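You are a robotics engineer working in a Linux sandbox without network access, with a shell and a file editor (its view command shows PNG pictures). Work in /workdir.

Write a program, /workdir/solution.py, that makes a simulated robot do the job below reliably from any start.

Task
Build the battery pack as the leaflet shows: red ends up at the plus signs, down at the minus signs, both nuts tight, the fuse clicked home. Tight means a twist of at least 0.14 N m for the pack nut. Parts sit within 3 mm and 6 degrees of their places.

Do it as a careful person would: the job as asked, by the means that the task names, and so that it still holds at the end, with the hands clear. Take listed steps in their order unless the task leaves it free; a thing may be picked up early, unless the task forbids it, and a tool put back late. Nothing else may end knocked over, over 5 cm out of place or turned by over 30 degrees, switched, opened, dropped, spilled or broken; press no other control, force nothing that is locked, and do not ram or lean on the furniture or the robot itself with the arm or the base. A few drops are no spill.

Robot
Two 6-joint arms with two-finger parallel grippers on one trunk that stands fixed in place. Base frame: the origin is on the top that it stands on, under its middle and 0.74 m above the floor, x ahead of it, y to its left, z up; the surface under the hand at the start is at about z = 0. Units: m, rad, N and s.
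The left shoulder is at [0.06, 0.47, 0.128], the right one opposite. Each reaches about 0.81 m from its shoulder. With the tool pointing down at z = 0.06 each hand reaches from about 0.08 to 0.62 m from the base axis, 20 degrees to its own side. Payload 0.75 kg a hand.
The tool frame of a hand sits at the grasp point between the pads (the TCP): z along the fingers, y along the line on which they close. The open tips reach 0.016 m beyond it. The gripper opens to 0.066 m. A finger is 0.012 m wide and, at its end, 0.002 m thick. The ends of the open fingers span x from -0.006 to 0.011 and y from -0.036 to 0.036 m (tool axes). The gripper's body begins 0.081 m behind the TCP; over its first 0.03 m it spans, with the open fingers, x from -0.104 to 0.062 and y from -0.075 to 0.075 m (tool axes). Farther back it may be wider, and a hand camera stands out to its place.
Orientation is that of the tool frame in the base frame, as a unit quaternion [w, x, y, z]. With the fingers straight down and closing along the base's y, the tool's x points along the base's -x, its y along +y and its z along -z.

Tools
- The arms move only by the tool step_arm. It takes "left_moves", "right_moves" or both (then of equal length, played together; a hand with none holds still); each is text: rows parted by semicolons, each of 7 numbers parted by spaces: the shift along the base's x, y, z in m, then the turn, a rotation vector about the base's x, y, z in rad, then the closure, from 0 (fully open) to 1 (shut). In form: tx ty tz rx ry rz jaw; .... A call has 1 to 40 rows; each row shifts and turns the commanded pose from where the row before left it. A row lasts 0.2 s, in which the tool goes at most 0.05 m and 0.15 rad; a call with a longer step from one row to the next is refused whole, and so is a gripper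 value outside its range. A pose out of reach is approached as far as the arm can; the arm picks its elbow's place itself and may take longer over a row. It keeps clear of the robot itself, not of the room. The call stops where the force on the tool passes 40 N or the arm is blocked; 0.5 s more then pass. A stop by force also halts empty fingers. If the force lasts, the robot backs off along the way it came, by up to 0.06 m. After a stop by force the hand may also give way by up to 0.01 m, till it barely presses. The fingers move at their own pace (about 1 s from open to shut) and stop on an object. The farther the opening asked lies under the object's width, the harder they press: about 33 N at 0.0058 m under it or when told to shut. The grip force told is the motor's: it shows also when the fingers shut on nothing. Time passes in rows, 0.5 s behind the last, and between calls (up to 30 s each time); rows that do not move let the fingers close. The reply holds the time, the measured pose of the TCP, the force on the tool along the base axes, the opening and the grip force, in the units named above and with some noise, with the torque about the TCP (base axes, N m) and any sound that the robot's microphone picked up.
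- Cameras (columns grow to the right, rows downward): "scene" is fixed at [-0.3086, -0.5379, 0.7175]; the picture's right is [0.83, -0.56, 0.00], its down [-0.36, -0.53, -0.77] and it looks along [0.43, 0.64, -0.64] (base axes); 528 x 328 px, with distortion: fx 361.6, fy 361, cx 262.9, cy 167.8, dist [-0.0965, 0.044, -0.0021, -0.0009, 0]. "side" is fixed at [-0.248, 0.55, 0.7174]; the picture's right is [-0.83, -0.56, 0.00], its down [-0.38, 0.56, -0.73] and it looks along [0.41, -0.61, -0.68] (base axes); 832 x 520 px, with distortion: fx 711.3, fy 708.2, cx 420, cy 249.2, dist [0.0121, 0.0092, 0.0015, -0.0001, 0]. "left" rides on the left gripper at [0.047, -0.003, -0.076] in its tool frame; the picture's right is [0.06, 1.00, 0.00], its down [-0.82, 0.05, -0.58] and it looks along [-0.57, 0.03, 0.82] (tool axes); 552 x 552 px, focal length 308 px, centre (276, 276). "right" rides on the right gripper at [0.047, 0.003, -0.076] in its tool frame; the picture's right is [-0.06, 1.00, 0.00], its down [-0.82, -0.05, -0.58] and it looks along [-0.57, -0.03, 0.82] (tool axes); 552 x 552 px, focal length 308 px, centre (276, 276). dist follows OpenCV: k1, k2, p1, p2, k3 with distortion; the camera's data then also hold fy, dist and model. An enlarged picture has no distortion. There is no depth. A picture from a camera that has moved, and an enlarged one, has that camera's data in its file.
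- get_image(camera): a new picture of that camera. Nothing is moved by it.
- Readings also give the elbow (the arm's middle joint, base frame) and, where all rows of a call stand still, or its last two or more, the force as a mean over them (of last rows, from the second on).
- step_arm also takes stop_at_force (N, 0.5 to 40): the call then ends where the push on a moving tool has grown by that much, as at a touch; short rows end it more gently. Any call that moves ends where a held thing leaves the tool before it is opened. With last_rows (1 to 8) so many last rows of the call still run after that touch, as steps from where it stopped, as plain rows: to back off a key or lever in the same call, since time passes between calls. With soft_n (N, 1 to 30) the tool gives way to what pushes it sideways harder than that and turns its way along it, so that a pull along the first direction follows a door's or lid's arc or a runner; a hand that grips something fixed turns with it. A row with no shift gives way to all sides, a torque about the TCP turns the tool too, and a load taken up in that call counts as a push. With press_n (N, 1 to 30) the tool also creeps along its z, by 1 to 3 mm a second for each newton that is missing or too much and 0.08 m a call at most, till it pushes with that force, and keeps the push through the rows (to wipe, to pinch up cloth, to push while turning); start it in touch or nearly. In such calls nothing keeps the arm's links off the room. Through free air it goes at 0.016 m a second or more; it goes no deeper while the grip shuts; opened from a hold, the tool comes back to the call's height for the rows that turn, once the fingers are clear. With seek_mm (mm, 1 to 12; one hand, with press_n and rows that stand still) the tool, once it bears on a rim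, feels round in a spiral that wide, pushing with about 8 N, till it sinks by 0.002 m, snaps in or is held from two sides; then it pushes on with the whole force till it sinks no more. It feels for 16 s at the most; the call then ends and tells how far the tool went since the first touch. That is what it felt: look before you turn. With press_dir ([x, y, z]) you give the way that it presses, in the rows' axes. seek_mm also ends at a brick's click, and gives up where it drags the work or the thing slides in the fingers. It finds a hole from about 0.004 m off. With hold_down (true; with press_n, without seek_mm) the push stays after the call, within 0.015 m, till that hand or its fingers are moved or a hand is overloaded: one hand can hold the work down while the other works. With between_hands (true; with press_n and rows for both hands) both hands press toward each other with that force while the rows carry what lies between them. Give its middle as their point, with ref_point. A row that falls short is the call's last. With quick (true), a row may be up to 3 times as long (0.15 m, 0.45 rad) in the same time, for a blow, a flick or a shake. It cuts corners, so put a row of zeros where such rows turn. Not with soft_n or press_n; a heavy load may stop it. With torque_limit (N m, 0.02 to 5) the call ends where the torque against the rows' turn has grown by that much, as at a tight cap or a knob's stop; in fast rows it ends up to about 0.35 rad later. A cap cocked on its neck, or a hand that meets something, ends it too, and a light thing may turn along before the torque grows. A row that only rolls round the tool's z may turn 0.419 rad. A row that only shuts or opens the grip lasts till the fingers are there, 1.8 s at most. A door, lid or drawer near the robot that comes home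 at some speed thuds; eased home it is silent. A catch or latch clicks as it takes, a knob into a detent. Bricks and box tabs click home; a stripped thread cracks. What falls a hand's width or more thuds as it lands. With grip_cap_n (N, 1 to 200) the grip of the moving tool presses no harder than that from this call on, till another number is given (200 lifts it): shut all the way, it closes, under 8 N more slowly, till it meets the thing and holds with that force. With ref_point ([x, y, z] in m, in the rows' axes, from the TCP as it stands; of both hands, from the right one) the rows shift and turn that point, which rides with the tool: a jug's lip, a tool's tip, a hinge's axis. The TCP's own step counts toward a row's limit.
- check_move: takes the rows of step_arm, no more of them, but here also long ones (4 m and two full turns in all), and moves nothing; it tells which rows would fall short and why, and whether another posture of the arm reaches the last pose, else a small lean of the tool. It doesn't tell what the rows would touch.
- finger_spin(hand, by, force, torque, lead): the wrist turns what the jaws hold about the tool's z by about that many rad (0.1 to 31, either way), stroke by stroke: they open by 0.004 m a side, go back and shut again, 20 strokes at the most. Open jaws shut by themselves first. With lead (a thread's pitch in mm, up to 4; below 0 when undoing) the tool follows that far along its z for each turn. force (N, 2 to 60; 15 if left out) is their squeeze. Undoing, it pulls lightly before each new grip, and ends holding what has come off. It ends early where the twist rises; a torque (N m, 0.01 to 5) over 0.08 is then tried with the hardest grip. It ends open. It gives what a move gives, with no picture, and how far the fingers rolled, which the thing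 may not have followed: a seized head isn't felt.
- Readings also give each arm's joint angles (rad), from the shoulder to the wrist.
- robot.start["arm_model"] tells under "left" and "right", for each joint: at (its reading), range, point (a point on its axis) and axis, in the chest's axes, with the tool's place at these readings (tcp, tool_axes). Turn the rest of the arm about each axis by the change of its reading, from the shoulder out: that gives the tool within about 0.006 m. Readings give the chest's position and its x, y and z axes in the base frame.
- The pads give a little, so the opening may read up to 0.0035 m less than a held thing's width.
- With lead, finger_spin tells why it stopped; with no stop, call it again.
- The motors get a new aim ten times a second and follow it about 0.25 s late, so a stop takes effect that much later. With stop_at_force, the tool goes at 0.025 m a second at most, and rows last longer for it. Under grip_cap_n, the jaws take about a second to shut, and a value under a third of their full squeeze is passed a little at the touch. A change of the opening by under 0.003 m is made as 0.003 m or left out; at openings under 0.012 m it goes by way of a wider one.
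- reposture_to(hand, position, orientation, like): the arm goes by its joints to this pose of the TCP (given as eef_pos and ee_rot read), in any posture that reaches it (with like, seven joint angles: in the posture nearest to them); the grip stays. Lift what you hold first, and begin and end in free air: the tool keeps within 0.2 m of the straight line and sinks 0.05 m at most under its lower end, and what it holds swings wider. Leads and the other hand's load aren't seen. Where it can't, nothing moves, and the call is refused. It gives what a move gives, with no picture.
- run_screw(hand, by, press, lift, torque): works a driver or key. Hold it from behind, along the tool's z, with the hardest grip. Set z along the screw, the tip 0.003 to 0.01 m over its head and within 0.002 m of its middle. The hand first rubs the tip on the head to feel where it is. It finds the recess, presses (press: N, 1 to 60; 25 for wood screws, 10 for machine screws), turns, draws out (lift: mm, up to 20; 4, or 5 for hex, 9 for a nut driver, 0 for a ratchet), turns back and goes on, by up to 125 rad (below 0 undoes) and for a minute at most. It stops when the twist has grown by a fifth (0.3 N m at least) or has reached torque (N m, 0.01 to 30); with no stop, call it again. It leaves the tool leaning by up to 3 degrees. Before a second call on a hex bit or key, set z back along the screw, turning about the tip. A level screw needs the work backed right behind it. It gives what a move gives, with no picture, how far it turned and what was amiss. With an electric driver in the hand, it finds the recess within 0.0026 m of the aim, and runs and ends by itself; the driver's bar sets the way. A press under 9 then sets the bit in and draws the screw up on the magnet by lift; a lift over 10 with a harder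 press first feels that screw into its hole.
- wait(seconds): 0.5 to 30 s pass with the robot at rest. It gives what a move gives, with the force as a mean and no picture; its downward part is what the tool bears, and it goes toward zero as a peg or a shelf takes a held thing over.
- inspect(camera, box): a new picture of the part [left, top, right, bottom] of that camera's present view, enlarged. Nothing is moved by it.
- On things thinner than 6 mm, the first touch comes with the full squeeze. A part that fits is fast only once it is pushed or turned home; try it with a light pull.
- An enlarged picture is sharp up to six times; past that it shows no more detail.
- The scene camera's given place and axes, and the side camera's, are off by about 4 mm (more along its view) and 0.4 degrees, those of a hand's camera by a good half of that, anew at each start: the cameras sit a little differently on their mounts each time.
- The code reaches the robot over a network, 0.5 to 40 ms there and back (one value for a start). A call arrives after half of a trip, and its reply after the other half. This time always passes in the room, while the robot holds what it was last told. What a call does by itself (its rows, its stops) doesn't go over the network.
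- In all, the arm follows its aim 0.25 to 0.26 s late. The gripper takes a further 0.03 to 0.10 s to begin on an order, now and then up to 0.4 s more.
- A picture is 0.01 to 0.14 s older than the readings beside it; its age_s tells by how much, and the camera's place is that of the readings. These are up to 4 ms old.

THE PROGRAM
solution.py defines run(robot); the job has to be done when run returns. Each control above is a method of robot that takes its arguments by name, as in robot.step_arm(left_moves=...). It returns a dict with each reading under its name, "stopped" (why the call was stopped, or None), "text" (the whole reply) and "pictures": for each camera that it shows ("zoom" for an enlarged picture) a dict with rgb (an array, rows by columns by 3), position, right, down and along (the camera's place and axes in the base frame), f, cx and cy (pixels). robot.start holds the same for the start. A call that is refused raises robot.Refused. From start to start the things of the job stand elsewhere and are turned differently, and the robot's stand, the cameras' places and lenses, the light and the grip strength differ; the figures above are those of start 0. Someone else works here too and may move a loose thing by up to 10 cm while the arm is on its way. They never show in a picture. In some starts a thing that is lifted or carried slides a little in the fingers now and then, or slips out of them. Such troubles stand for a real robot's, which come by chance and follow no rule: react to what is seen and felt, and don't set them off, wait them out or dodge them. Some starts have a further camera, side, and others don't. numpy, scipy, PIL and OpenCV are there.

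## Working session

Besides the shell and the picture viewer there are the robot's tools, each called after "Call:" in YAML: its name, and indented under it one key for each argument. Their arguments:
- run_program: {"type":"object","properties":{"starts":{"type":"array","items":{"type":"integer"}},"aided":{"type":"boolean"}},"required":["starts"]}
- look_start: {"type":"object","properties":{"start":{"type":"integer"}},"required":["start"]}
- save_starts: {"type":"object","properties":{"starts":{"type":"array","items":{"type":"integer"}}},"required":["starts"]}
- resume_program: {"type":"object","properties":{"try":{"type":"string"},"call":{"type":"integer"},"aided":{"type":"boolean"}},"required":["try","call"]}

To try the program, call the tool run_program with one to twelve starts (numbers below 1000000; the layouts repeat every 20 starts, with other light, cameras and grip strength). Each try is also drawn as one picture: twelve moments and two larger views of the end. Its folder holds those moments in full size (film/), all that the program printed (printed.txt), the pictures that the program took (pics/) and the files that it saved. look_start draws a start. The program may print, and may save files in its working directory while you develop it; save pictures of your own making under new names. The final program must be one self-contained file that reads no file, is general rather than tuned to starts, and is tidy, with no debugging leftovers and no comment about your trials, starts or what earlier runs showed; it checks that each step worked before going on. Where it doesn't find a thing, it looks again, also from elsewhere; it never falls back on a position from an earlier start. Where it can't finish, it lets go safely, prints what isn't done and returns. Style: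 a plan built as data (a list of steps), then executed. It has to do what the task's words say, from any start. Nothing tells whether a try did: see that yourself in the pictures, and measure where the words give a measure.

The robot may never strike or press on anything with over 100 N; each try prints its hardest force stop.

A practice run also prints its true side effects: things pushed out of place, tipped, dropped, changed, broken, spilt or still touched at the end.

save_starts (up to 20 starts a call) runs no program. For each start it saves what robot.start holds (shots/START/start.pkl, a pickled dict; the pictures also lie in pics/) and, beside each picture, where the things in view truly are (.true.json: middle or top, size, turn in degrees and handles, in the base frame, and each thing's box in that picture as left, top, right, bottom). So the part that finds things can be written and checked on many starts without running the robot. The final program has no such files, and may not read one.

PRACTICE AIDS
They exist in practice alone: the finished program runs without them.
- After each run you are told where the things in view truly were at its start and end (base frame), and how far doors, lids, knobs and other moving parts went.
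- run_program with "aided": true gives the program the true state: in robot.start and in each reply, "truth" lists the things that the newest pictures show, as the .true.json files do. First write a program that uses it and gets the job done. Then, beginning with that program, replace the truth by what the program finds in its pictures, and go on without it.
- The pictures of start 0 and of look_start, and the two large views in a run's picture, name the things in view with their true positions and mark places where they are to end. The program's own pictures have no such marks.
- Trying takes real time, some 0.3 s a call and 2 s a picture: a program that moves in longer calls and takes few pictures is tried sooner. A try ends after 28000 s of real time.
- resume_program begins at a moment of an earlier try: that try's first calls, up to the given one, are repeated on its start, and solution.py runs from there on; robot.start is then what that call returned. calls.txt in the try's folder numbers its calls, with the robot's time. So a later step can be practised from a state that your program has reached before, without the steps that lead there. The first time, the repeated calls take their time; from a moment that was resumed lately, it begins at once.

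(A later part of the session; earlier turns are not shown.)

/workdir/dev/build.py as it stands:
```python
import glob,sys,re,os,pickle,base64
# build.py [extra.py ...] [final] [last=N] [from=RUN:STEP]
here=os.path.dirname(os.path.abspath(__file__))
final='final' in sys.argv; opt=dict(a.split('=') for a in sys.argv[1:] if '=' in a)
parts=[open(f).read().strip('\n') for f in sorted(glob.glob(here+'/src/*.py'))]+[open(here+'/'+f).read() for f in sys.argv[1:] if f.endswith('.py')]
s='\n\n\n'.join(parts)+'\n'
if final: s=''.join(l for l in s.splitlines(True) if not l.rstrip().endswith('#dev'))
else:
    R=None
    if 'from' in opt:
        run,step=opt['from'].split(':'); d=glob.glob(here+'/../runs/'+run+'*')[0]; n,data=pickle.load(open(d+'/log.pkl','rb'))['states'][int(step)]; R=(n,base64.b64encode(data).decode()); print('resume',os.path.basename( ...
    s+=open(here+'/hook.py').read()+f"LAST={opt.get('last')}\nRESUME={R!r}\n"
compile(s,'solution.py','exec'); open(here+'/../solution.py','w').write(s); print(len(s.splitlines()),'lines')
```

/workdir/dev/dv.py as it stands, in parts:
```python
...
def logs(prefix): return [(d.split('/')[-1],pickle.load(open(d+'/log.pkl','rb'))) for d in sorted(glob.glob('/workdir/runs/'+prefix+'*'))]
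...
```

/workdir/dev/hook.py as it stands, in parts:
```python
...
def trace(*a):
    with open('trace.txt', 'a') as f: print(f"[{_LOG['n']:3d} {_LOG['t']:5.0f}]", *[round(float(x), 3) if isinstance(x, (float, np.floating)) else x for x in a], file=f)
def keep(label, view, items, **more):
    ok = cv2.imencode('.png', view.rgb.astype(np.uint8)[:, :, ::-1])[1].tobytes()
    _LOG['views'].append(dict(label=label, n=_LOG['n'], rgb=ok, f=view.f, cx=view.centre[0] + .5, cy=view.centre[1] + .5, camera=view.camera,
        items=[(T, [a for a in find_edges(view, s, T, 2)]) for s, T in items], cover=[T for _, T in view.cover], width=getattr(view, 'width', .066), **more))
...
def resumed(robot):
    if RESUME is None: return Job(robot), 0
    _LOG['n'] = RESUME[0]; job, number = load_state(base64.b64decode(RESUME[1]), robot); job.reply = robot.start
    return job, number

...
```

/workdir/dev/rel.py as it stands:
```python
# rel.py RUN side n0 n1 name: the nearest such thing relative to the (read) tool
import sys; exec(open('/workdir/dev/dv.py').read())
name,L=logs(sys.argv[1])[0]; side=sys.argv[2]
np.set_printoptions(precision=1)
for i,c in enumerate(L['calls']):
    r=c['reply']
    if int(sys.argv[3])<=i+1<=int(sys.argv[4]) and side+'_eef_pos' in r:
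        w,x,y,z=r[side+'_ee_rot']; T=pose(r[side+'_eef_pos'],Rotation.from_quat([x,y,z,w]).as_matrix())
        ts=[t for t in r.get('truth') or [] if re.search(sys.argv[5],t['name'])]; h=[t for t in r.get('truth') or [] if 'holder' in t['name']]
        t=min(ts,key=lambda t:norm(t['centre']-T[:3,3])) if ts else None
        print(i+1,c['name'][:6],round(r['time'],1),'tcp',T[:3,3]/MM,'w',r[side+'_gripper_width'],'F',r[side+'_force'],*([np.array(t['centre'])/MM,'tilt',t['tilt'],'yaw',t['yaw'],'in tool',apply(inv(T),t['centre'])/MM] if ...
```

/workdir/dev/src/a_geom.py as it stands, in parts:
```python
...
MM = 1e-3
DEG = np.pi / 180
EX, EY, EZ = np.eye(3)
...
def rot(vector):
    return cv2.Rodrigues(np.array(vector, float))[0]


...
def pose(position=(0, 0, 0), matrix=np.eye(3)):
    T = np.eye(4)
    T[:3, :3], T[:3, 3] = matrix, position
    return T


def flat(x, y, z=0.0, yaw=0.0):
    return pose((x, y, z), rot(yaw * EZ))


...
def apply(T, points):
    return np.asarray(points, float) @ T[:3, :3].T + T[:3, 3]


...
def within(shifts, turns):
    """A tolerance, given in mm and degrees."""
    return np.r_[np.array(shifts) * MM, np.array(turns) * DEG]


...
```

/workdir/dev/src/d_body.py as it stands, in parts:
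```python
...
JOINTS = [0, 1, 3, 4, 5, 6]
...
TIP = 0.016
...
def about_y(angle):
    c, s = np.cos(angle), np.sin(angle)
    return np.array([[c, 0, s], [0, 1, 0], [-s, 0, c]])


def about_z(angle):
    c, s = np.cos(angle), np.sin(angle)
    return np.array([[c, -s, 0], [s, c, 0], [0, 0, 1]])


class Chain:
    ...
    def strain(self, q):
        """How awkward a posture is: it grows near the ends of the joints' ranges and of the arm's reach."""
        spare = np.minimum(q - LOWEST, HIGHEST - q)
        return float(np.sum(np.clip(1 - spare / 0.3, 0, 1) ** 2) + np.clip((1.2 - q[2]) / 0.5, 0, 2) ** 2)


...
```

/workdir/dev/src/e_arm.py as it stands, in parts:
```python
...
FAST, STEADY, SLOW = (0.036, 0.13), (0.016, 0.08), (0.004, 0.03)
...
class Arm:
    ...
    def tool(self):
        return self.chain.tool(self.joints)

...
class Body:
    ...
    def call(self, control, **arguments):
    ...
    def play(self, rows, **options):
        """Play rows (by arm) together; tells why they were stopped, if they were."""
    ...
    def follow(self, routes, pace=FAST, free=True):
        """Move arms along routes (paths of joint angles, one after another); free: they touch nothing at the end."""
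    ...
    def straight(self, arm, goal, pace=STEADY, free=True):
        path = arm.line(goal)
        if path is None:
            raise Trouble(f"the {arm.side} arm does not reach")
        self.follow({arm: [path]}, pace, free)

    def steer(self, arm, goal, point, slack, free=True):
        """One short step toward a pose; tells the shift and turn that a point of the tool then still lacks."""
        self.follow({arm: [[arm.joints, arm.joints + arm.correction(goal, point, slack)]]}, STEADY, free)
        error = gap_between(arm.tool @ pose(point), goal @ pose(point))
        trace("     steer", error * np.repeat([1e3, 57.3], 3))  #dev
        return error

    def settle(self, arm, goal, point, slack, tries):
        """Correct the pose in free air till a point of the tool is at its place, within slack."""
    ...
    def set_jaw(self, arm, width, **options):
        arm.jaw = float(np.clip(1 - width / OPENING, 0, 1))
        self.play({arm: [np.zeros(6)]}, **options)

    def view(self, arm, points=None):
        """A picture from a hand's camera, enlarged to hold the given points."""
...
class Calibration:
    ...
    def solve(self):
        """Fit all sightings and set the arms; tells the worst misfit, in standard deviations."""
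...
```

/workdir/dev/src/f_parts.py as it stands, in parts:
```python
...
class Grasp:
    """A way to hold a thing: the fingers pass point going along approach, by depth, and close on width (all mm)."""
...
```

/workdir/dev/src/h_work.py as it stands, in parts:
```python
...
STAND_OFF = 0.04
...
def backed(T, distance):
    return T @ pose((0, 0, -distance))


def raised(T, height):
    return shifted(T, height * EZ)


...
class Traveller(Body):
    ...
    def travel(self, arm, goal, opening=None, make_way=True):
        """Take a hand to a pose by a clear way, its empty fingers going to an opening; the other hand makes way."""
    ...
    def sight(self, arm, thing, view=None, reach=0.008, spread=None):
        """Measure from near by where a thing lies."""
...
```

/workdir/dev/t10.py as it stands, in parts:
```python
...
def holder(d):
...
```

```bash
cd /workdir/dev; for s in 2 0 1; do echo == $s; sed -n '/step 9/,$p' ../runs/015_start$s/trace.txt | grep -v "steer\| try" | cut -c1-160; done; python v.py 015_start2 222-290 4 450
```

```text
== 2
[215   414] ==== step 9 put on the contact plate
[215   414] pick plate right [ 248.51 -193.49   11.48] yaw -91.113
[218   423]   sight plate 0.985 337 moved [-1.62 -0.24  1.31  0.16 -0.34  0.12] [ 246.89 -193.74   12.8 ]
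[222   429]   closed on plate right 0.053 [-0.31  0.48 -0.07  0.21  0.21 -0.08]
[225   434]   in hand plate 0.984 312 off [-0.24 -0.13 -0.4  -0.24  0.03 -0.13] 0.053
[226   434]   sight holder 0.828 168 moved [-0.46  0.05 -0.15  0.11 -0.08  0.04] [200.42   9.35  -0.29]
[234   446]   over [-0.06  0.02 -0.34  0.38  0.04  0.09]
[236   448]   entered [-0.49 -0.71 -1.26 -0.04  0.24  0.04]
[237   450]   down 0.0 [-0.53 -0.71 -0.93 -0.17  0.03 -0.03]
[238   450]   in hand plate 0.971 300 off [ 0.01  0.03 -0.02  0.23  0.13  0.1 ] 0.053
[238   450]   held at [ 0.05 -0.17  0.87 -0.29  0.05 -0.06]
[242   453]   sight holder 0.89 65 moved [-0.48  0.12 -0.39 -0.12  0.   -0.29] [199.94   9.47  -0.68]
[242   453]   sight plate 0.972 314 moved [-0.01  0.44  0.17 -0.17 -0.29 -0.14] [200.39   9.73  77.87]
[242   453]   seated [-0.26 -0.41  0.55 -0.14  0.26  0.15]
[242   453] ==== step 10 put on the board
[242   453] pick board right [ 201.53 -286.52    8.73] yaw -71.194
[244   458]   sight board 0.818 233 moved [-0.53 -0.67  1.28 -0.15  0.52  0.12] [ 201.   -287.18   10.01]
[249   465]   closed on board right 0.029 [-0.99 -0.89 -0.18 -0.13  0.27  0.02]
[252   470]   in hand board 0.756 170 off [-0.29 -0.04 -0.2   0.14  0.13 -0.7 ] 0.029
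[253   470]   sight holder 0.813 265 moved [ 0.58 -0.24  0.63  0.06  0.06  0.14] [200.52   9.23  -0.05]
[258   478]   over [-0.03  0.23  0.98  0.36 -0.06 -0.05]
[260   480]   entered [-0.48 -0.45  0.27  0.    0.22 -0.12]
[261   482]   down 0.0 [ 0.31 -0.02 -0.48 -0.11  0.11  0.04]
[262   482]   in hand board 0.797 169 off [-0.03 -0.01  0.09  0.14 -0.06  0.1 ] 0.029
[262   482]   held at [ 0.16  0.72  0.25 -0.22 -0.02 -0.12]
[266   486]   sight holder 0.781 107 moved [ 1.56 -0.75  0.13  0.1  -0.17  0.12] [202.07   8.48   0.08]
[266   486]   sight board 0.966 257 moved [-0.42 -0.36  0.51 -0.26 -0.15 -0.06] [200.17   8.9   81.45]
[266   486]   seated [ 1.69  0.67  0.38  0.29  0.2  -0.17]
[266   486] ==== step 11 screw on a nut
[266   486] pick nut right [ 115.43 -186.17   15.6 ] yaw 0.143
[268   490]   sight nut 0.937 59 moved [-0.68 -1.16 -1.15  1.59 14.91  7.38] [ 114.75 -187.33   14.45]
[272   497]   closed on nut right 0.018 [-0.15  0.13  0.03 -0.19  0.06  0.09]
[275   506]   in hand nut 0.979 47 off [-0.17 -0.18 -1.01 -0.05  3.34 -0.  ] 0.018
[276   506]   sight holder 0.68 272 moved [-1.66  1.08  0.22 -0.18  0.06 -0.22] [200.41   9.56   0.3 ]
[283   516]   over [ 0.05 -0.08 -0.19  0.41 -0.26 -0.19]
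[285   518]   entered [-0.23 -1.15 -0.3  -0.16 -0.33  0.1 ]
[286   518] ==== step 12 end
[286   518] real 1051.491 cpu 97.922
== 0
[225   455] ==== step 9 put on the contact plate
[225   455] pick plate right [ 200.64 -177.08   13.83] yaw -91.774
[228   462]   sight plate 0.581 198 moved [ 0.09  0.23 -1.08 -0.42 -0.34 -0.02] [ 200.73 -176.85   12.75]
[232   469]   closed on plate right 0.053 [ 0.19  0.38 -0.96  0.09  0.19  0.14]
[235   474]   in hand plate 0.584 184 off [-0.23 -0.14 -0.24  0.07  0.11 -0.38] 0.053
[236   474]   sight holder 0.745 146 moved [-0.38  0.04  0.26  0.11  0.15 -0.15] [130.41   9.93   0.17]
[244   485]   over [-0.31 -0.23 -0.97 -0.06  0.03 -0.04]
[246   488]   entered [-0.21 -0.88 -3.27 -0.16  0.05 -0.03]
[247   490]   down 0.0 [-0.94 -2.98 -9.09 -1.08  0.3  -0.02]
[248   490]   in hand plate 0.616 186 off [-0.89 -0.01 -0.37 -0.13 18.12  0.55] 0.053
[248   490]   held at [ -3.49  -1.64   9.42  -0.79 -17.16  -0.46]
[252   494]   in hand plate 0.596 189 off [ 0.04  0.02 -0.03  0.02 -0.03  0.04] 0.053
[253   494]   sight holder 0.794 131 moved [ 0.3   0.51 -0.46 -0.07  0.08  0.03] [130.71  10.44  -0.29]
[263   508]   over [-0.32 -0.03 -0.06 -0.03 -0.2   0.35]
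[265   511]   entered [-1.54 -2.01  0.8  -0.34  0.25 -0.23]
[266   513]   down 0.0 [-1.89 -3.06 -7.1  -1.02  0.44 -0.29]
[267   513]   in hand plate 0.602 189 off [-0.73 -0.03 -0.01  0.09 14.84 -0.03] 0.053
[267   513]   held at [ -4.    -1.51   7.49  -0.22 -13.77   0.35]
[269   515] real 1050.146 cpu 110.446
== 1
[224   430] ==== step 9 put on the contact plate
[224   430] pick plate right [ 293.37 -138.64   13.68] yaw -90.416
[227   438]   sight plate 0.984 310 moved [ 0.85  1.14 -1.48  0.69 -0.98  0.36] [ 294.22 -137.5    12.21]
[231   444]   closed on plate right 0.053 [ 0.41  1.04 -0.24 -0.2   0.22 -0.03]
[234   450]   in hand plate 0.962 303 off [-0.17 -0.06 -0.3   0.17 -0.17  0.02] 0.053
[235   450]   sight holder 0.762 147 moved [-1.41  0.2  -1.79  0.05  0.36 -0.17] [198.83  29.57  -0.74]
[245   464]   over [-0.04 -0.25 -0.06 -0.26  0.24 -0.1 ]
[247   467]   entered [-0.02 -0.14 -0.65  0.19  0.11 -0.11]
[248   468]   down 0.0 [-0.5  -1.29 -1.42 -0.12  0.09 -0.02]
[249   468]   in hand plate 0.974 295 off [-0.01 -0.03 -0.06  0.06  0.41  0.07] 0.053
[249   468]   held at [ 0.28  1.06  1.46  0.02  0.36 -0.06]
[253   472]   sight holder 0.962 75 moved [ 1.25  0.13  1.02  0.03 -0.23  0.01] [200.09  29.71   0.28]
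[253   472]   sight plate 0.997 326 moved [ 0.78  0.27  1.46 -0.28  0.35 -0.35] [199.94  29.86  78.71]
[253   472]   seated [  0.19  -0.15   0.43  -0.82  -0.63 179.65]
[253   472] ==== step 10 put on the board
[253   472] pick board right [ 278.47 -205.33   13.08] yaw -163.463
[255   477]   sight board 0.083 23 moved [-2.91 -4.17  0.93  5.41  1.77  0.46] [ 275.56 -209.5    14.02]
[255   477] TROUBLE the board is not where it was
[255   477] real 963.193 cpu 90.269
```

View /workdir/dev/t.png

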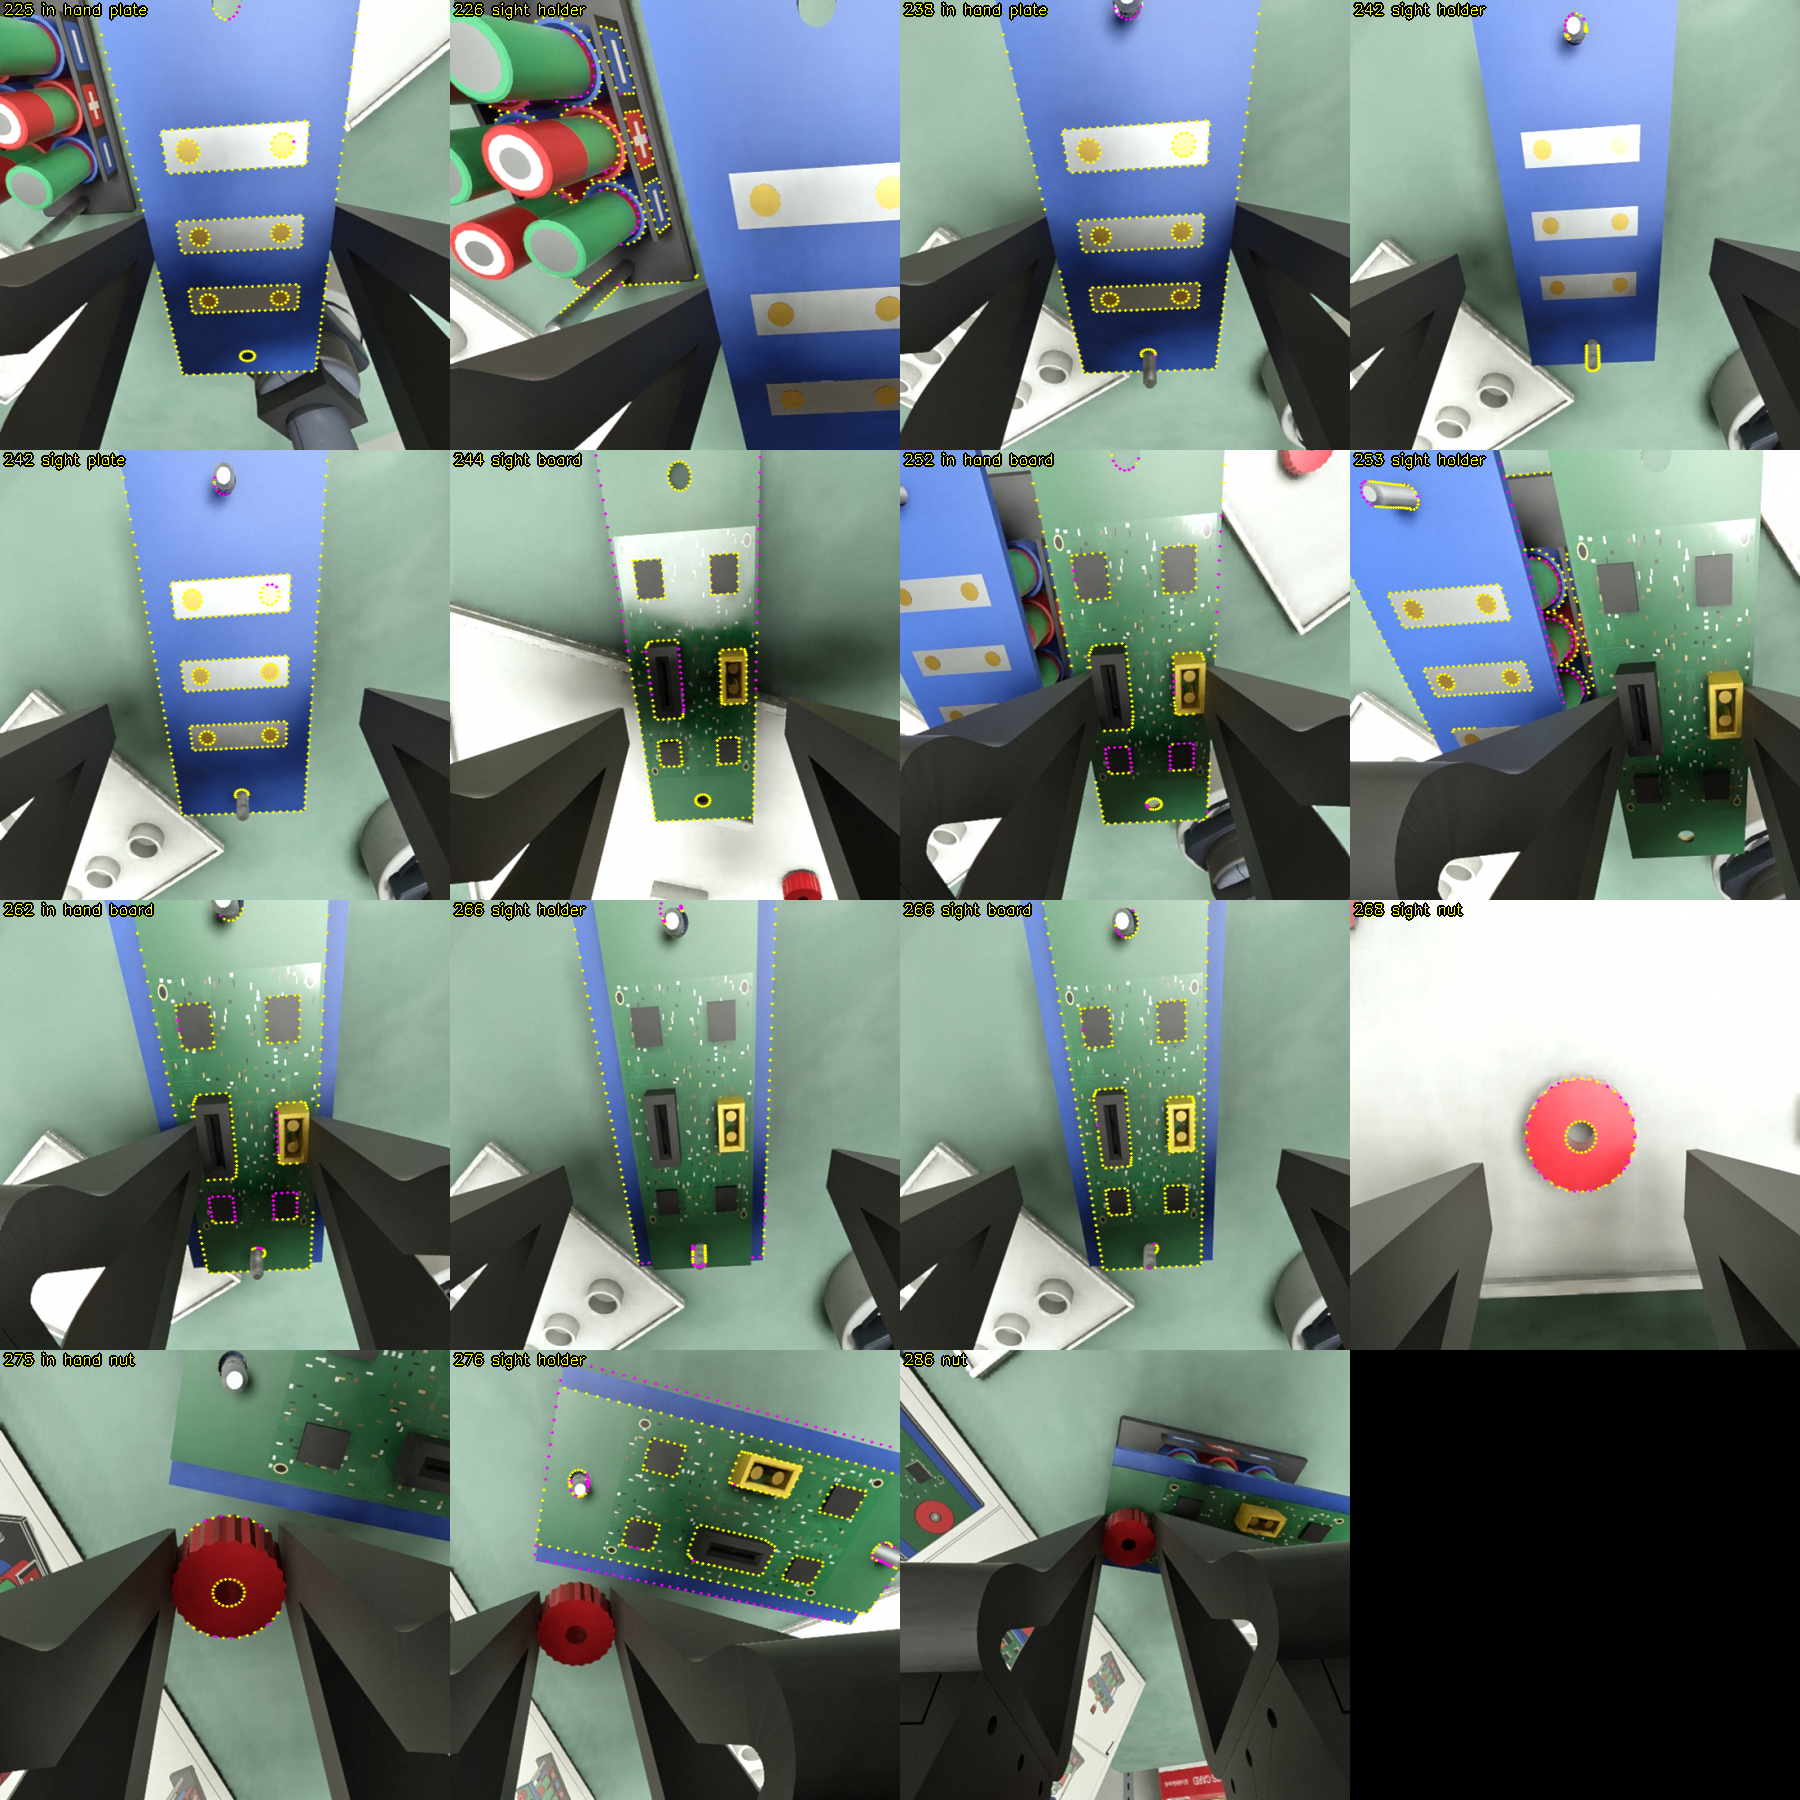

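```bash
cd /workdir/dev; cat > x_nut.py <<'EOF'
def short(r): return [l for l in r['text'].split('\n') if not l.startswith(('left', 'right_joint', 'right_elbow', 'chest', 'right_ee'))]
def tr(robot, *names): return [(t['name'][-6:], [round(1000 * c) for c in t['centre']], t['yaw'], t['tilt']) for t in robot.truth if any(n in t['name'] for n in names) and t['centre'][2] > 0.03]
def run(robot):
    job, _ = resumed(robot); arm = job.right
    for k in range(6):
        r = job.call('finger_spin', hand='right', by=6.3, force=15, lead=0.8, torque=0.2)
        print(k, short(r)); keep('spin', job.view(arm), []); print('   ', tr(robot, 'nut', 'holder'))
EOF
python build.py x_nut.py from=015_start2:12
```

```text
resume 015_start2 call 286
1778 lines
```

Call:
resume_program:
  try: "015_start2"
  call: 286
  aided: true

```text
start 2: the program ran to its end; ended at 788 s after 12 calls; force stops 0; side effects: none; picture: runs/016_start2/film.png
truly, at the start (base frame, m): cell holder middle [0.198, -0.002, 0.047], turned 127.0 degrees; pack cell middle [0.103, 0.239, 0.037], turned 16.0 degrees; pack cell middle [0.176, 0.278, 0.037], turned 32.0 degrees; pack cell middle [0.133, 0.278, 0.037], turned -139.0 degrees; pack cell middle [0.201, 0.11, 0.033], turned -128.0 degrees; pack cell middle [0.102, 0.179, 0.037], turned -79.0 degrees; pack cell middle [0.224, 0.145, 0.037], turned 25.0 degrees; contact plate middle [0.25, -0.19, 0.009], turned -90.0 degrees; protection board middle [0.205, -0.284, 0.013], turned 110.0 degrees; blade fuse middle [0.118, -0.24, 0.014], turned -90.0 degrees; pack nut middle [0.16, -0.14, 0.011], turned 171.0 degrees; pack nut middle [0.118, -0.185, 0.011], turned -90.0 degrees; battery pack leaflet middle [0.427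, 0.024, 0.133], turned -93.0 degrees; lid tray middle [0.19, -0.19, 0.008], turned -90.0 degrees; cell tray middle [0.17, 0.205, 0.009], turned -90.0 degrees
truly, at the end (base frame, m): cell holder middle [0.202, 0.008, 0.047], turned 138.0 degrees; pack cell middle [0.21, 0.017, 0.042], turned -83.0 degrees; pack cell middle [0.228, 0.001, 0.042], turned 4.0 degrees; pack cell middle [0.192, 0.033, 0.042], turned 125.0 degrees; pack cell middle [0.194, -0.001, 0.042], turned -125.0 degrees; pack cell middle [0.176, 0.015, 0.042], turned 67.0 degrees; pack cell middle [0.212, -0.017, 0.042], turned -32.0 degrees; contact plate middle [0.202, 0.008, 0.074], turned -41.0 degrees; protection board middle [0.202, 0.008, 0.086], turned 139.0 degrees; blade fuse middle [0.118, -0.24, 0.014], turned -90.0 degrees; pack nut middle [0.16, -0.14, 0.011], turned 171.0 degrees; pack nut middle [0.241, -0.027, 0.089], turned 176.0 degrees; battery pack leaflet middle [0.427, 0.024, 0.133], turned -93.0 degrees; lid tray middle [0.19, -0.19, 0.008], turned -90.0 degrees; cell tray middle [0.17, 0.205, 0.009], turned -90.0 degrees
0 ['time: 580.8', 'right_force: [-0.9, -2.1, -1.6]', 'right_mean force: [-0.83, -1.96, -1.25]', 'right_torque: [0.11, -0.1, 0.0]', 'right_gripper_width: 0.05', 'right_grasp_force: 0.0', 'fingers rolled: 6.301', 'strokes: 7']
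    [('holder', [203, 10, 47], 141.0, 0), ('ck nut', [243, -23, 93], 157.0, 0)]
1 ['time: 617.5', 'right_force: [-0.3, -1.2, 0.6]', 'right_mean force: [-0.43, -1.46, -0.5]', 'right_torque: [-0.09, 0.03, 0.03]', 'right_gripper_width: 0.029', 'right_grasp_force: 0.0', 'fingers rolled: 6.301', 'strokes: 4']
    [('holder', [202, 10, 47], 140.0, 0), ('ck nut', [242, -24, 92], 169.0, 0)]
2 ['time: 685.5', 'right_force: [-1.0, -2.5, -1.1]', 'right_mean force: [-1.69, -4.26, -0.8]', 'right_torque: [-0.12, 0.05, 0.0]', 'right_gripper_width: 0.05', 'right_grasp_force: 0.1', 'fingers rolled: 6.301', 'strokes: 6']
    [('holder', [201, 9, 47], 139.0, 0), ('ck nut', [241, -25, 91], 171.0, 0)]
3 ['time: 715.5', 'right_force: [-1.9, -4.4, -1.3]', 'right_mean force: [-1.82, -4.59, -1.55]', 'right_torque: [0.01, 0.05, 0.02]', 'right_gripper_width: 0.0307', 'right_grasp_force: 0.0', 'fingers rolled: 6.301', 'strokes: 3']
    [('holder', [202, 9, 47], 139.0, 0), ('ck nut', [241, -26, 90], 175.0, 0)]
4 ['time: 744.9', 'right_force: [-0.5, -0.7, -0.1]', 'right_mean force: [-0.5, -1.23, -0.27]', 'right_torque: [-0.05, 0.04, 0.02]', 'right_gripper_width: 0.0307', 'right_grasp_force: 0.1', 'fingers rolled: 6.301', 'strokes: 3']
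    [('holder', [202, 9, 47], 139.0, 0), ('ck nut', [242, -25, 90], 176.0, 0)]
5 ['time: 788.4', 'right_force: [0.9, 1.4, 1.5]', 'right_mean force: [-0.06, 0.3, 0.7]', 'right_torque: [-0.15, 0.08, 0.0]', 'right_gripper_width: 0.03', 'right_grasp_force: 0.1', 'fingers rolled: 6.301', 'strokes: 5']
    [('holder', [202, 8, 47], 138.0, 0), ('ck nut', [241, -27, 89], 176.0, 0)]
```

```bash
cd /workdir/dev; cat > t37.py <<'EOF'
exec(open('dv.py').read())
name,L=logs(sys.argv[1])[0]
for c in L['calls']:
    r=c['reply']
    if c['name']=='finger_spin': print(r['time'],np.array(r['right_eef_pos'])*1e3,np.array(r['right_joint angles'])[JOINTS]/DEG,r['stopped'],[k for k in r if not k.startswith(('left','right'))])
print(L['calls'][0]['reply']['text'][-600:])
EOF
python t37.py 016; python v.py 016 spin 3 500
```

```text
580.8 [232.6 -15.2 109.6] [ 68.7   24.41  78.61   1.2   72.31 118.89] None ['stopped', 'text', 'time', 'chest position', 'chest axes', 'fingers rolled', 'strokes', 'truth']
617.5 [235.4 -19.1 108.4] [ 68.53  24.01  79.53   0.57  71.91 122.73] None ['stopped', 'text', 'time', 'chest position', 'chest axes', 'fingers rolled', 'strokes', 'truth']
685.5 [233.  -19.7 105. ] [69.1  24.01 80.27 -0.17 71.39 86.69] None ['stopped', 'text', 'time', 'chest position', 'chest axes', 'fingers rolled', 'strokes', 'truth']
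715.5 [234.7 -21.1 105.9] [68.93 24.01 79.98 -0.4  71.91 86.29] None ['stopped', 'text', 'time', 'chest position', 'chest axes', 'fingers rolled', 'strokes', 'truth']
744.9 [234.5 -19.7 107.6] [68.98 24.12 79.58 -0.4  72.08 86.8 ] None ['stopped', 'text', 'time', 'chest position', 'chest axes', 'fingers rolled', 'strokes', 'truth']
788.4 [234.5 -21.3 106.3] [ 68.93  24.12  79.81  -0.4   72.19 141.41] None ['stopped', 'text', 'time', 'chest position', 'chest axes', 'fingers rolled', 'strokes', 'truth']
left_grasp_force: 0.1
left_joint angles: [1.138, -0.45, 0.0, 1.965, 0.017, 1.658, 0.538]
left_elbow: [0.028, 0.5401, 0.424]
right_eef_pos: [0.2326, -0.0152, 0.1096]
right_ee_rot: [-0.012, 0.426, 0.904, 0.039]
right_force: [-0.9, -2.1, -1.6]
right_mean force: [-0.83, -1.96, -1.25]
right_torque: [0.11, -0.1, 0.0]
right_gripper_width: 0.05
right_grasp_force: 0.0
right_joint angles: [1.199, 0.426, 0.0, 1.372, 0.021, 1.262, 2.075]
right_elbow: [0.1248, -0.304, 0.3761]
chest position: [-0.0, 0.0, 0.1282]
chest axes: [[1.0, 0.0, 0.0], [0.0, 1.0, 0.0], [0.0, 0.0, 1.0]]
fingers rolled: 6.301
strokes: 7
```

View /workdir/dev/t.png

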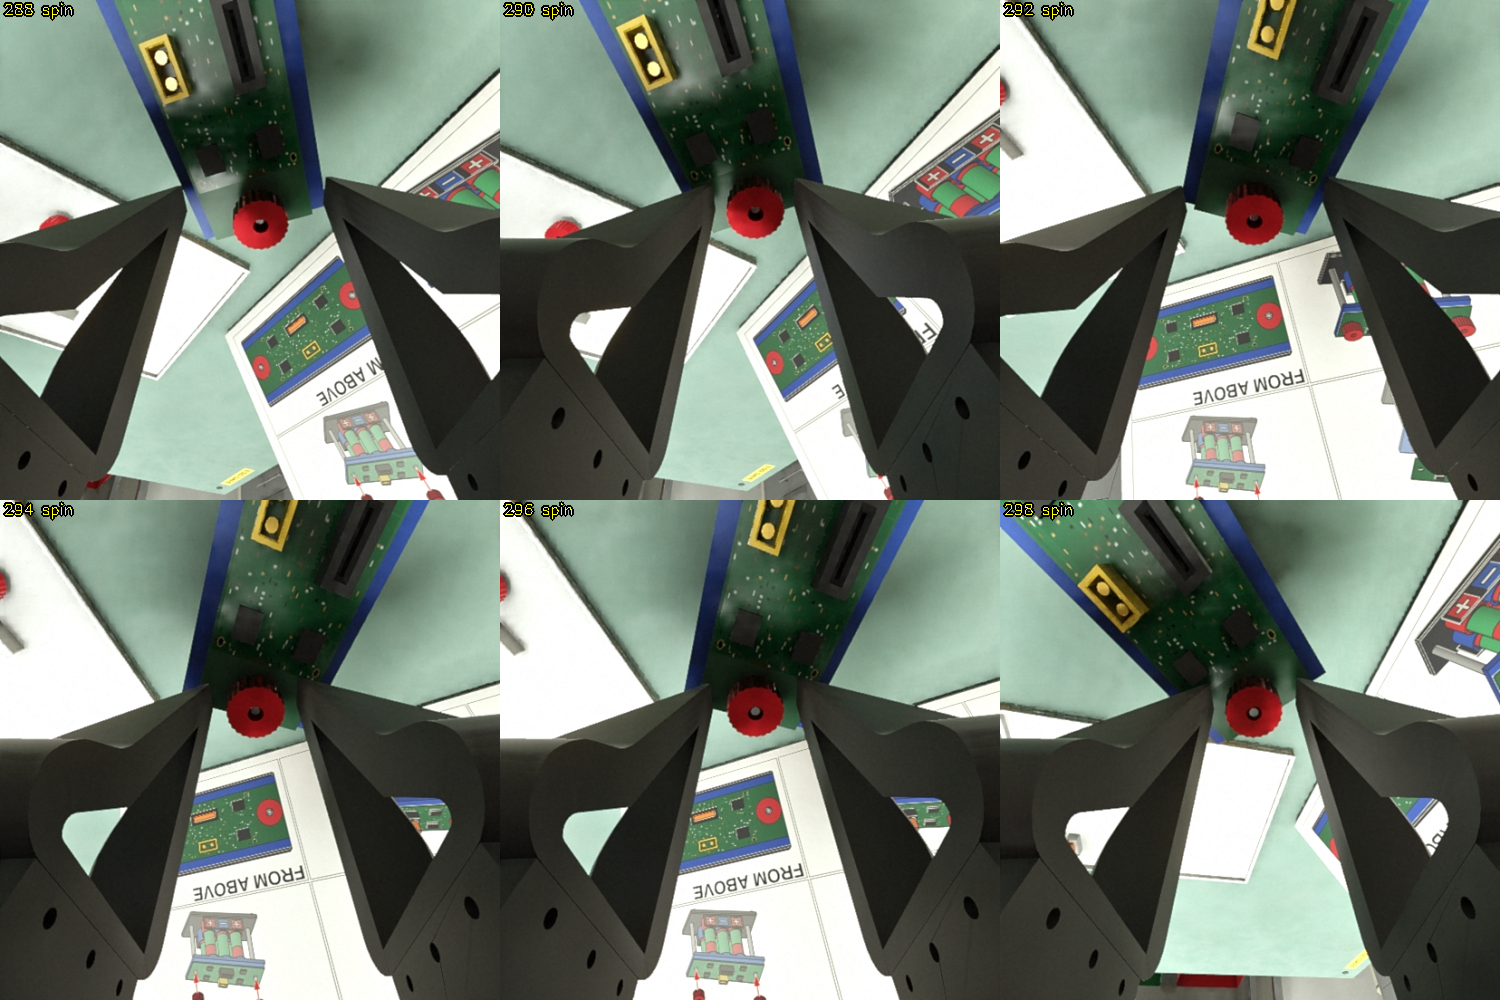

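```bash
cd /workdir/dev; cat > x_nut.py <<'EOF'
def tr(robot, *names): return [(t['name'][-6:], [round(1000 * c) for c in t['centre']], t['yaw'], t['tilt']) for t in robot.truth if any(n in t['name'] for n in names) and t['centre'][2] > 0.03]
def roll(job, arm, angle, step, **options):
    count = int(np.ceil(abs(angle) / step)); row = np.r_[0, 0, 0, np.round(arm.aim[:3, 2] * angle / count, 4)]
    arm.aim = pose(arm.aim[:3, 3], rot(row[3:] * count) @ arm.aim[:3, :3]); arm.aimed = arm.aimed + np.r_[0, 0, 0, 0, 0, -arm.chain.sign * angle]
    return job.play({arm: [row] * count + [np.zeros(6)] * options.pop('still', 0)}, **options)
def say(job, arm, *w):
    r = job.reply; trace(*w, 'q5', arm.read[5] / DEG, 'lag', (arm.aimed - arm.read)[5] / DEG, 'Tz', r['right_torque'][2], 'F', r['right_force'], 'w', arm.width, r['right_grasp_force'], 'tip', apply(arm.tool, (0, 0, TIP)) / MM)
def run(robot):
    job, _ = resumed(robot); arm = job.right; arm.load = None
    home = arm.tool; say(job, arm, 'start')
    for k in range(14):
        job.set_jaw(arm, 0.028)
        roll(job, arm, -2.4 - arm.read[5], 0.4); say(job, arm, 'back')
        goal = pose(home[:3, 3] - EZ * min(0.007, 0.001 + 0.0006 * k), arm.tool[:3, :3])
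        job.settle(arm, goal, (0, 0, TIP), within((1.5, 1.5, 1), (2, 2, 5)), 2)
        job.set_jaw(arm, 0.0175)
        stopped = roll(job, arm, 4.7, 0.4, torque_limit=0.08); say(job, arm, 'stroke', k)
        job.view(arm); trace('    ', tr(robot, 'nut', 'holder'))
        if stopped and k > 8: break
    job.set_jaw(arm, 0.028)
    roll(job, arm, -1.5 - arm.read[5], 0.4)
    job.set_jaw(arm, 0); say(job, arm, 'shut')
    for k in range(22):
        roll(job, arm, 0.04 if k < 14 else 0.12, 0.04, still=2); say(job, arm, 'tighten', k)
        if k % 3 == 2: job.view(arm); trace('    ', tr(robot, 'nut', 'holder'))
EOF
python build.py x_nut.py from=015_start2:12
```

```text
resume 015_start2 call 286
1796 lines
```

Call:
resume_program:
  try: "015_start2"
  call: 286
  aided: true

```text
start 2: the program crashed; ended at 596 s after 49 calls; force stops 0; side effects: none; picture: runs/017_start2/film.png
truly, at the start (base frame, m): cell holder middle [0.198, -0.002, 0.047], turned 127.0 degrees; pack cell middle [0.103, 0.239, 0.037], turned 16.0 degrees; pack cell middle [0.176, 0.278, 0.037], turned 32.0 degrees; pack cell middle [0.133, 0.278, 0.037], turned -139.0 degrees; pack cell middle [0.201, 0.11, 0.033], turned -128.0 degrees; pack cell middle [0.102, 0.179, 0.037], turned -79.0 degrees; pack cell middle [0.224, 0.145, 0.037], turned 25.0 degrees; contact plate middle [0.25, -0.19, 0.009], turned -90.0 degrees; protection board middle [0.205, -0.284, 0.013], turned 110.0 degrees; blade fuse middle [0.118, -0.24, 0.014], turned -90.0 degrees; pack nut middle [0.16, -0.14, 0.011], turned 171.0 degrees; pack nut middle [0.118, -0.185, 0.011], turned -90.0 degrees; battery pack leaflet middle [0.427, 0.024, 0.133], turned -93.0 degrees; lid tray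 middle [0.19, -0.19, 0.008], turned -90.0 degrees; cell tray middle [0.17, 0.205, 0.009], turned -90.0 degrees
truly, at the end (base frame, m): cell holder middle [0.201, 0.011, 0.047], turned 139.0 degrees; pack cell middle [0.208, 0.02, 0.042], turned -83.0 degrees; pack cell middle [0.227, 0.004, 0.041], turned 5.0 degrees; pack cell middle [0.191, 0.035, 0.042], turned 125.0 degrees; pack cell middle [0.193, 0.002, 0.042], turned -122.0 degrees; pack cell middle [0.175, 0.018, 0.042], turned 68.0 degrees; pack cell middle [0.211, -0.014, 0.041], turned -32.0 degrees; contact plate middle [0.201, 0.011, 0.074], turned -41.0 degrees; protection board middle [0.202, 0.01, 0.085], turned 139.0 degrees; blade fuse middle [0.118, -0.24, 0.014], turned -90.0 degrees; pack nut middle [0.16, -0.14, 0.011], turned 171.0 degrees; pack nut middle [0.24, -0.023, 0.089], turned 34.0 degrees; battery pack leaflet middle [0.427, 0.024, 0.133], turned -93.0 degrees; lid tray middle [0.19, -0.19, 0.008], turned -90.0 degrees; cell tray middle [0.17, 0.205, 0.009], turned -90.0 degrees
Traceback (most recent call last):
  File "solution.py", line 1760, in run
    try: _run(_Proxy(robot))
         ~~~~^^^^^^^^^^^^^^^
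  File "solution.py", line 1722, in run
    job.settle(arm, goal, (0, 0, TIP), within((1.5, 1.5, 1), (2, 2, 5)), 2)
    ~~~~~~~~~~^^^^^^^^^^^^^^^^^^^^^^^^^^^^^^^^^^^^^^^^^^^^^^^^^^^^^^^^^^^^^
  File "solution.py", line 834, in settle
    raise Trouble(f"the {arm.side} hand is held up")
<run_path>.Trouble: the right hand is held up
```

```bash
cd /workdir/dev; grep -v "steer\| back " ../runs/017_start2/trace.txt | cut -c1-175
```

```text
[286     0] start q5 -0.647 lag 0.121 Tz 0.01 F [0.7, -0.7, 2.9] w 0.018 32.9 tip [240.6  -21.66  89.63]
[291   526] stroke 0 q5 132.119 lag 0.558 Tz 0.05 F [-0.8, -5.3, 0.0] w 0.019 8.7 tip [241.62 -21.79  88.03]
[292   526]      [('holder', [201, 13, 47], 143.0, 0), ('ck nut', [242, -18, 93], -114.0, 0)]
[296   534] stroke 1 q5 131.191 lag 0.465 Tz 0.03 F [0.9, 3.5, 5.8] w 0.019 6.8 tip [241.59 -21.79  87.03]
[297   534]      [('holder', [201, 14, 47], 142.0, 0), ('ck nut', [242, -18, 92], -20.0, 0)]
[301   542] stroke 2 q5 130.972 lag 0.559 Tz 0.06 F [1.0, 0.5, 2.5] w 0.019 6.5 tip [241.21 -21.52  86.65]
[302   542]      [('holder', [201, 14, 47], 142.0, 0), ('ck nut', [242, -18, 92], 71.0, 0)]
[306   550] stroke 3 q5 131.352 lag 0.445 Tz 0.04 F [-0.8, -3.5, -0.3] w 0.019 6.5 tip [241.68 -21.56  86.01]
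[307   550]      [('holder', [201, 14, 47], 142.0, 0), ('ck nut', [242, -18, 91], 160.0, 0)]
[311   558] stroke 4 q5 130.818 lag 0.733 Tz 0.04 F [-0.2, -4.7, 0.9] w 0.019 6.7 tip [241.99 -21.95  85.54]
[312   558]      [('holder', [201, 14, 47], 142.0, 0), ('ck nut', [242, -18, 91], -109.0, 0)]
[316   566] stroke 5 q5 131.799 lag 0.117 Tz 0.04 F [1.0, -4.4, 0.2] w 0.019 6.7 tip [242.54 -22.2   85.45]
[317   566]      [('holder', [201, 14, 47], 142.0, 0), ('ck nut', [243, -18, 90], -19.0, 0)]
[321   575] stroke 6 q5 130.899 lag 0.484 Tz -0.01 F [0.4, -0.2, 1.0] w 0.019 6.4 tip [242.76 -22.11  85.42]
[322   575]      [('holder', [202, 14, 47], 142.0, 0), ('ck nut', [243, -18, 89], 71.0, 0)]
[326   584] stroke 7 q5 131.011 lag 0.359 Tz 0.03 F [-0.8, -2.7, -1.1] w 0.019 7.1 tip [243.57 -22.43  84.65]
[327   584]      [('holder', [202, 14, 47], 142.0, 0), ('ck nut', [243, -18, 89], 162.0, 0)]
[331   592]    >> step_arm stopped in row 8 (right hand): the torque grew by the amount asked; the commanded pose is now the measured one ['stopped in row 8 (right hand): the 
[331   592] stroke 8 q5 18.946 lag 0.0 Tz -0.06 F [-1.0, -0.9, 0.3] w 0.019 8.2 tip [243.38 -22.23  85.28]
[332   592]      [('holder', [201, 11, 47], 139.0, 0), ('ck nut', [240, -23, 89], 34.0, 0)]
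[335   596] real 145.02 cpu 1.689
```

```bash
cd /workdir/dev; python rel.py 017 right 44 49 "ck nut" | cut -c1-110; tail -3 ../runs/017_start2/trace.txt; cat > x_nut.py <<'EOF'
def tr(robot, *names): return [(t['name'][-6:], [round(1000 * c) for c in t['centre']], t['yaw'], t['tilt']) for t in robot.truth if any(n in t['name'] for n in names) and t['centre'][2] > 0.03]
def roll(job, arm, angle, step, **options):
    count = int(np.ceil(abs(angle) / step)); row = np.r_[0, 0, 0, np.round(arm.aim[:3, 2] * angle / count, 4)]
    arm.aim = pose(arm.aim[:3, 3], rot(row[3:] * count) @ arm.aim[:3, :3]); arm.aimed = arm.aimed + np.r_[0, 0, 0, 0, 0, -arm.chain.sign * angle]
    return job.play({arm: [row] * count + [np.zeros(6)] * options.pop('still', 0)}, **options)
def say(job, arm, *w):
    r = job.reply; trace(*w, 'q5', arm.read[5] / DEG, 'lag', (arm.aimed - arm.read)[5] / DEG, 'Tz', r['right_torque'][2], 'F', r['right_force'], 'w', arm.width, r['right_grasp_force'], 'tip', apply(arm.tool, (0, 0, TIP)) / MM)
def run(robot):
    job, _ = resumed(robot); arm, left = job.right, job.left; nut = arm.load; arm.load = None; nut.pose = None; nut.sure = False
    home = arm.tool; say(job, arm, 'start')
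    for k in range(14):
        job.set_jaw(arm, 0.028)
        roll(job, arm, -2.4 - arm.read[5], 0.4)
        goal = pose(home[:3, 3] - EZ * min(0.004, 0.001 + 0.0005 * k), arm.tool[:3, :3])
        job.settle(arm, goal, (0, 0, TIP), within((1.5, 1.5, 1), (2, 2, 5)), 2)
        job.set_jaw(arm, 0.0175)
        stopped = roll(job, arm, 4.7, 0.4, torque_limit=0.07)
        if stopped: break
    say(job, arm, 'stopped', k)
    job.follow({arm: [[arm.joints, arm.joints]]}, SLOW, False); say(job, arm, 'held')
    job.set_jaw(arm, 0.03); say(job, arm, 'open')
    job.straight(arm, raised(arm.tool, 0.04)); job.sight(arm, job.holder); seen = job.holder.pose
    mine = pose(apply(seen, (.052, 0, .0865 + TIP)), home[:3, :3])
    ways = []
    for heading, lean, way in itertools.product(range(0, 360, 30), (30, 45), (1, -1)):
        R = about_z(heading * DEG); g = Grasp((-52, 0, 89), R @ about_y(lean * DEG) @ -EZ, way * R @ EY, 3, 5, 7)
        T = seen @ g.pose; qs = [left.chain.solve(backed(T, b)) for b in (0, STAND_OFF)]
        if any(q is None for q in qs): continue
        room = min(job.room(left, backed(T, b), g.opening, [job.holder], apart=(mine @ flat(0, 0, 0, a), 0.03)) for b in (0, STAND_OFF) for a in (-.3, 0, .5))
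        if room > 0.005: ways.append((left.chain.strain(qs[1]) + .2 * abs(qs[1][5]) + .2 * abs(qs[1][3]) + max(0, 1 - room / .02), heading, lean, way, room, g))
    ways.sort(key=lambda w: w[0]); trace([w[:5] for w in ways[:5]]); g = ways[0][-1]
    job.travel(left, backed(seen @ g.pose, STAND_OFF), g.opening, make_way=False)
    job.sight(left, job.holder); T = job.holder.pose @ g.pose
    job.straight(left, backed(T, .01)); job.steer(left, backed(T, .005), (0, 0, TIP), within((1, 1, 1), (1, 1, 1))); job.steer(left, T, (0, 0, TIP), within((1, 1, 1), (1, 1, 1)))
    job.set_jaw(left, 0); trace('left width', left.width); keep('left', job.view(left), [])
    job.straight(arm, raised(mine, 0.01)); job.steer(arm, raised(mine, .004), (0, 0, TIP), within((1, 1, 1), (1, 1, 1))); job.steer(arm, mine, (0, 0, TIP), within((1, 1, 1), (1, 1, 1)))
    job.set_jaw(arm, 0); say(job, arm, 'shut'); keep('right', job.view(arm), []); trace('    ', tr(robot, 'nut', 'holder'))
    for k in range(24):
        roll(job, arm, 0.02 if k < 10 else 0.05, 0.05, still=2); say(job, arm, 'tighten', k)
        if k % 4 == 3: job.view(arm); trace('    ', tr(robot, 'nut', 'holder'))
EOF
python build.py x_nut.py from=015_start2:12
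```

```text
44 step_a 588.6 tcp [235.6 -13.1 103.8] w 0.0192 F [0.6, 1.4, 1.4] [244. -17.  89.] tilt 0 yaw 161.0 in tool [
45 step_a 592.0 tcp [238.1 -14.2 104.3] w 0.0192 F [-1.0, -0.9, 0.3] [240. -23.  89.] tilt 0 yaw 34.0 in tool 
47 step_a 593.0 tcp [238.1 -14.2 104.2] w 0.028 F [2.1, 3.8, 1.4] [240. -23.  89.] tilt 0 yaw 34.0 in tool [ 6
48 step_a 594.9 tcp [238.1 -15.6 108.4] w 0.028 F [-2.0, -4.7, -0.6] [240. -23.  89.] tilt 0 yaw 34.0 in tool 
49 step_a 596.0 tcp [234.2 -13.6 116.1] w 0.028 F [-3.8, -7.2, -2.8] [240. -23.  89.] tilt 0 yaw 34.0 in tool 
[334   595] back q5 -137.255 lag 0.296 Tz 0.0 F [-2.0, -4.7, -0.6] w 0.028 0.1 tip [243.06 -24.18  89.54]
[335   596]      steer [  1.18  -0.27 -13.98   0.04  -0.58  -0.63]
[335   596] real 145.02 cpu 1.689
resume 015_start2 call 286
1811 lines
```

Call:
resume_program:
  try: "015_start2"
  call: 286
  aided: true

```text
start 2: the program crashed; ended at 599 s after 41 calls; force stops 0; side effects: none; picture: runs/018_start2/film.png
truly, at the start (base frame, m): cell holder middle [0.198, -0.002, 0.047], turned 127.0 degrees; pack cell middle [0.103, 0.239, 0.037], turned 16.0 degrees; pack cell middle [0.176, 0.278, 0.037], turned 32.0 degrees; pack cell middle [0.133, 0.278, 0.037], turned -139.0 degrees; pack cell middle [0.201, 0.11, 0.033], turned -128.0 degrees; pack cell middle [0.102, 0.179, 0.037], turned -79.0 degrees; pack cell middle [0.224, 0.145, 0.037], turned 25.0 degrees; contact plate middle [0.25, -0.19, 0.009], turned -90.0 degrees; protection board middle [0.205, -0.284, 0.013], turned 110.0 degrees; blade fuse middle [0.118, -0.24, 0.014], turned -90.0 degrees; pack nut middle [0.16, -0.14, 0.011], turned 171.0 degrees; pack nut middle [0.118, -0.185, 0.011], turned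 -90.0 degrees; battery pack leaflet middle [0.427, 0.024, 0.133], turned -93.0 degrees; lid tray middle [0.19, -0.19, 0.008], turned -90.0 degrees; cell tray middle [0.17, 0.205, 0.009], turned -90.0 degrees
truly, at the end (base frame, m): cell holder middle [0.2, 0.011, 0.047], turned 138.0 degrees; pack cell middle [0.208, 0.02, 0.042], turned -84.0 degrees; pack cell middle [0.227, 0.004, 0.041], turned 4.0 degrees; pack cell middle [0.191, 0.036, 0.042], turned 124.0 degrees; pack cell middle [0.193, 0.002, 0.042], turned -123.0 degrees; pack cell middle [0.174, 0.018, 0.042], turned 67.0 degrees; pack cell middle [0.21, -0.014, 0.041], turned -33.0 degrees; contact plate middle [0.201, 0.011, 0.074], turned -42.0 degrees; protection board middle [0.201, 0.011, 0.086], turned 138.0 degrees; blade fuse middle [0.118, -0.24, 0.014], turned -90.0 degrees; pack nut middle [0.16, -0.14, 0.011], turned 171.0 degrees; pack nut middle [0.239, -0.024, 0.089], turned 39.0 degrees; battery pack leaflet middle [0.427, 0.024, 0.133], turned -93.0 degrees; lid tray middle [0.19, -0.19, 0.008], turned -90.0 degrees; cell tray middle [0.17, 0.205, 0.009], turned -90.0 degrees
Traceback (most recent call last):
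  File "solution.py", line 1775, in run
    try: _run(_Proxy(robot))
         ~~~~^^^^^^^^^^^^^^^
  File "solution.py", line 1738, in run
    ways.sort(key=lambda w: w[0]); trace([w[:5] for w in ways[:5]]); g = ways[0][-1]
                                                                         ~~~~^^^
IndexError: list index out of range
```

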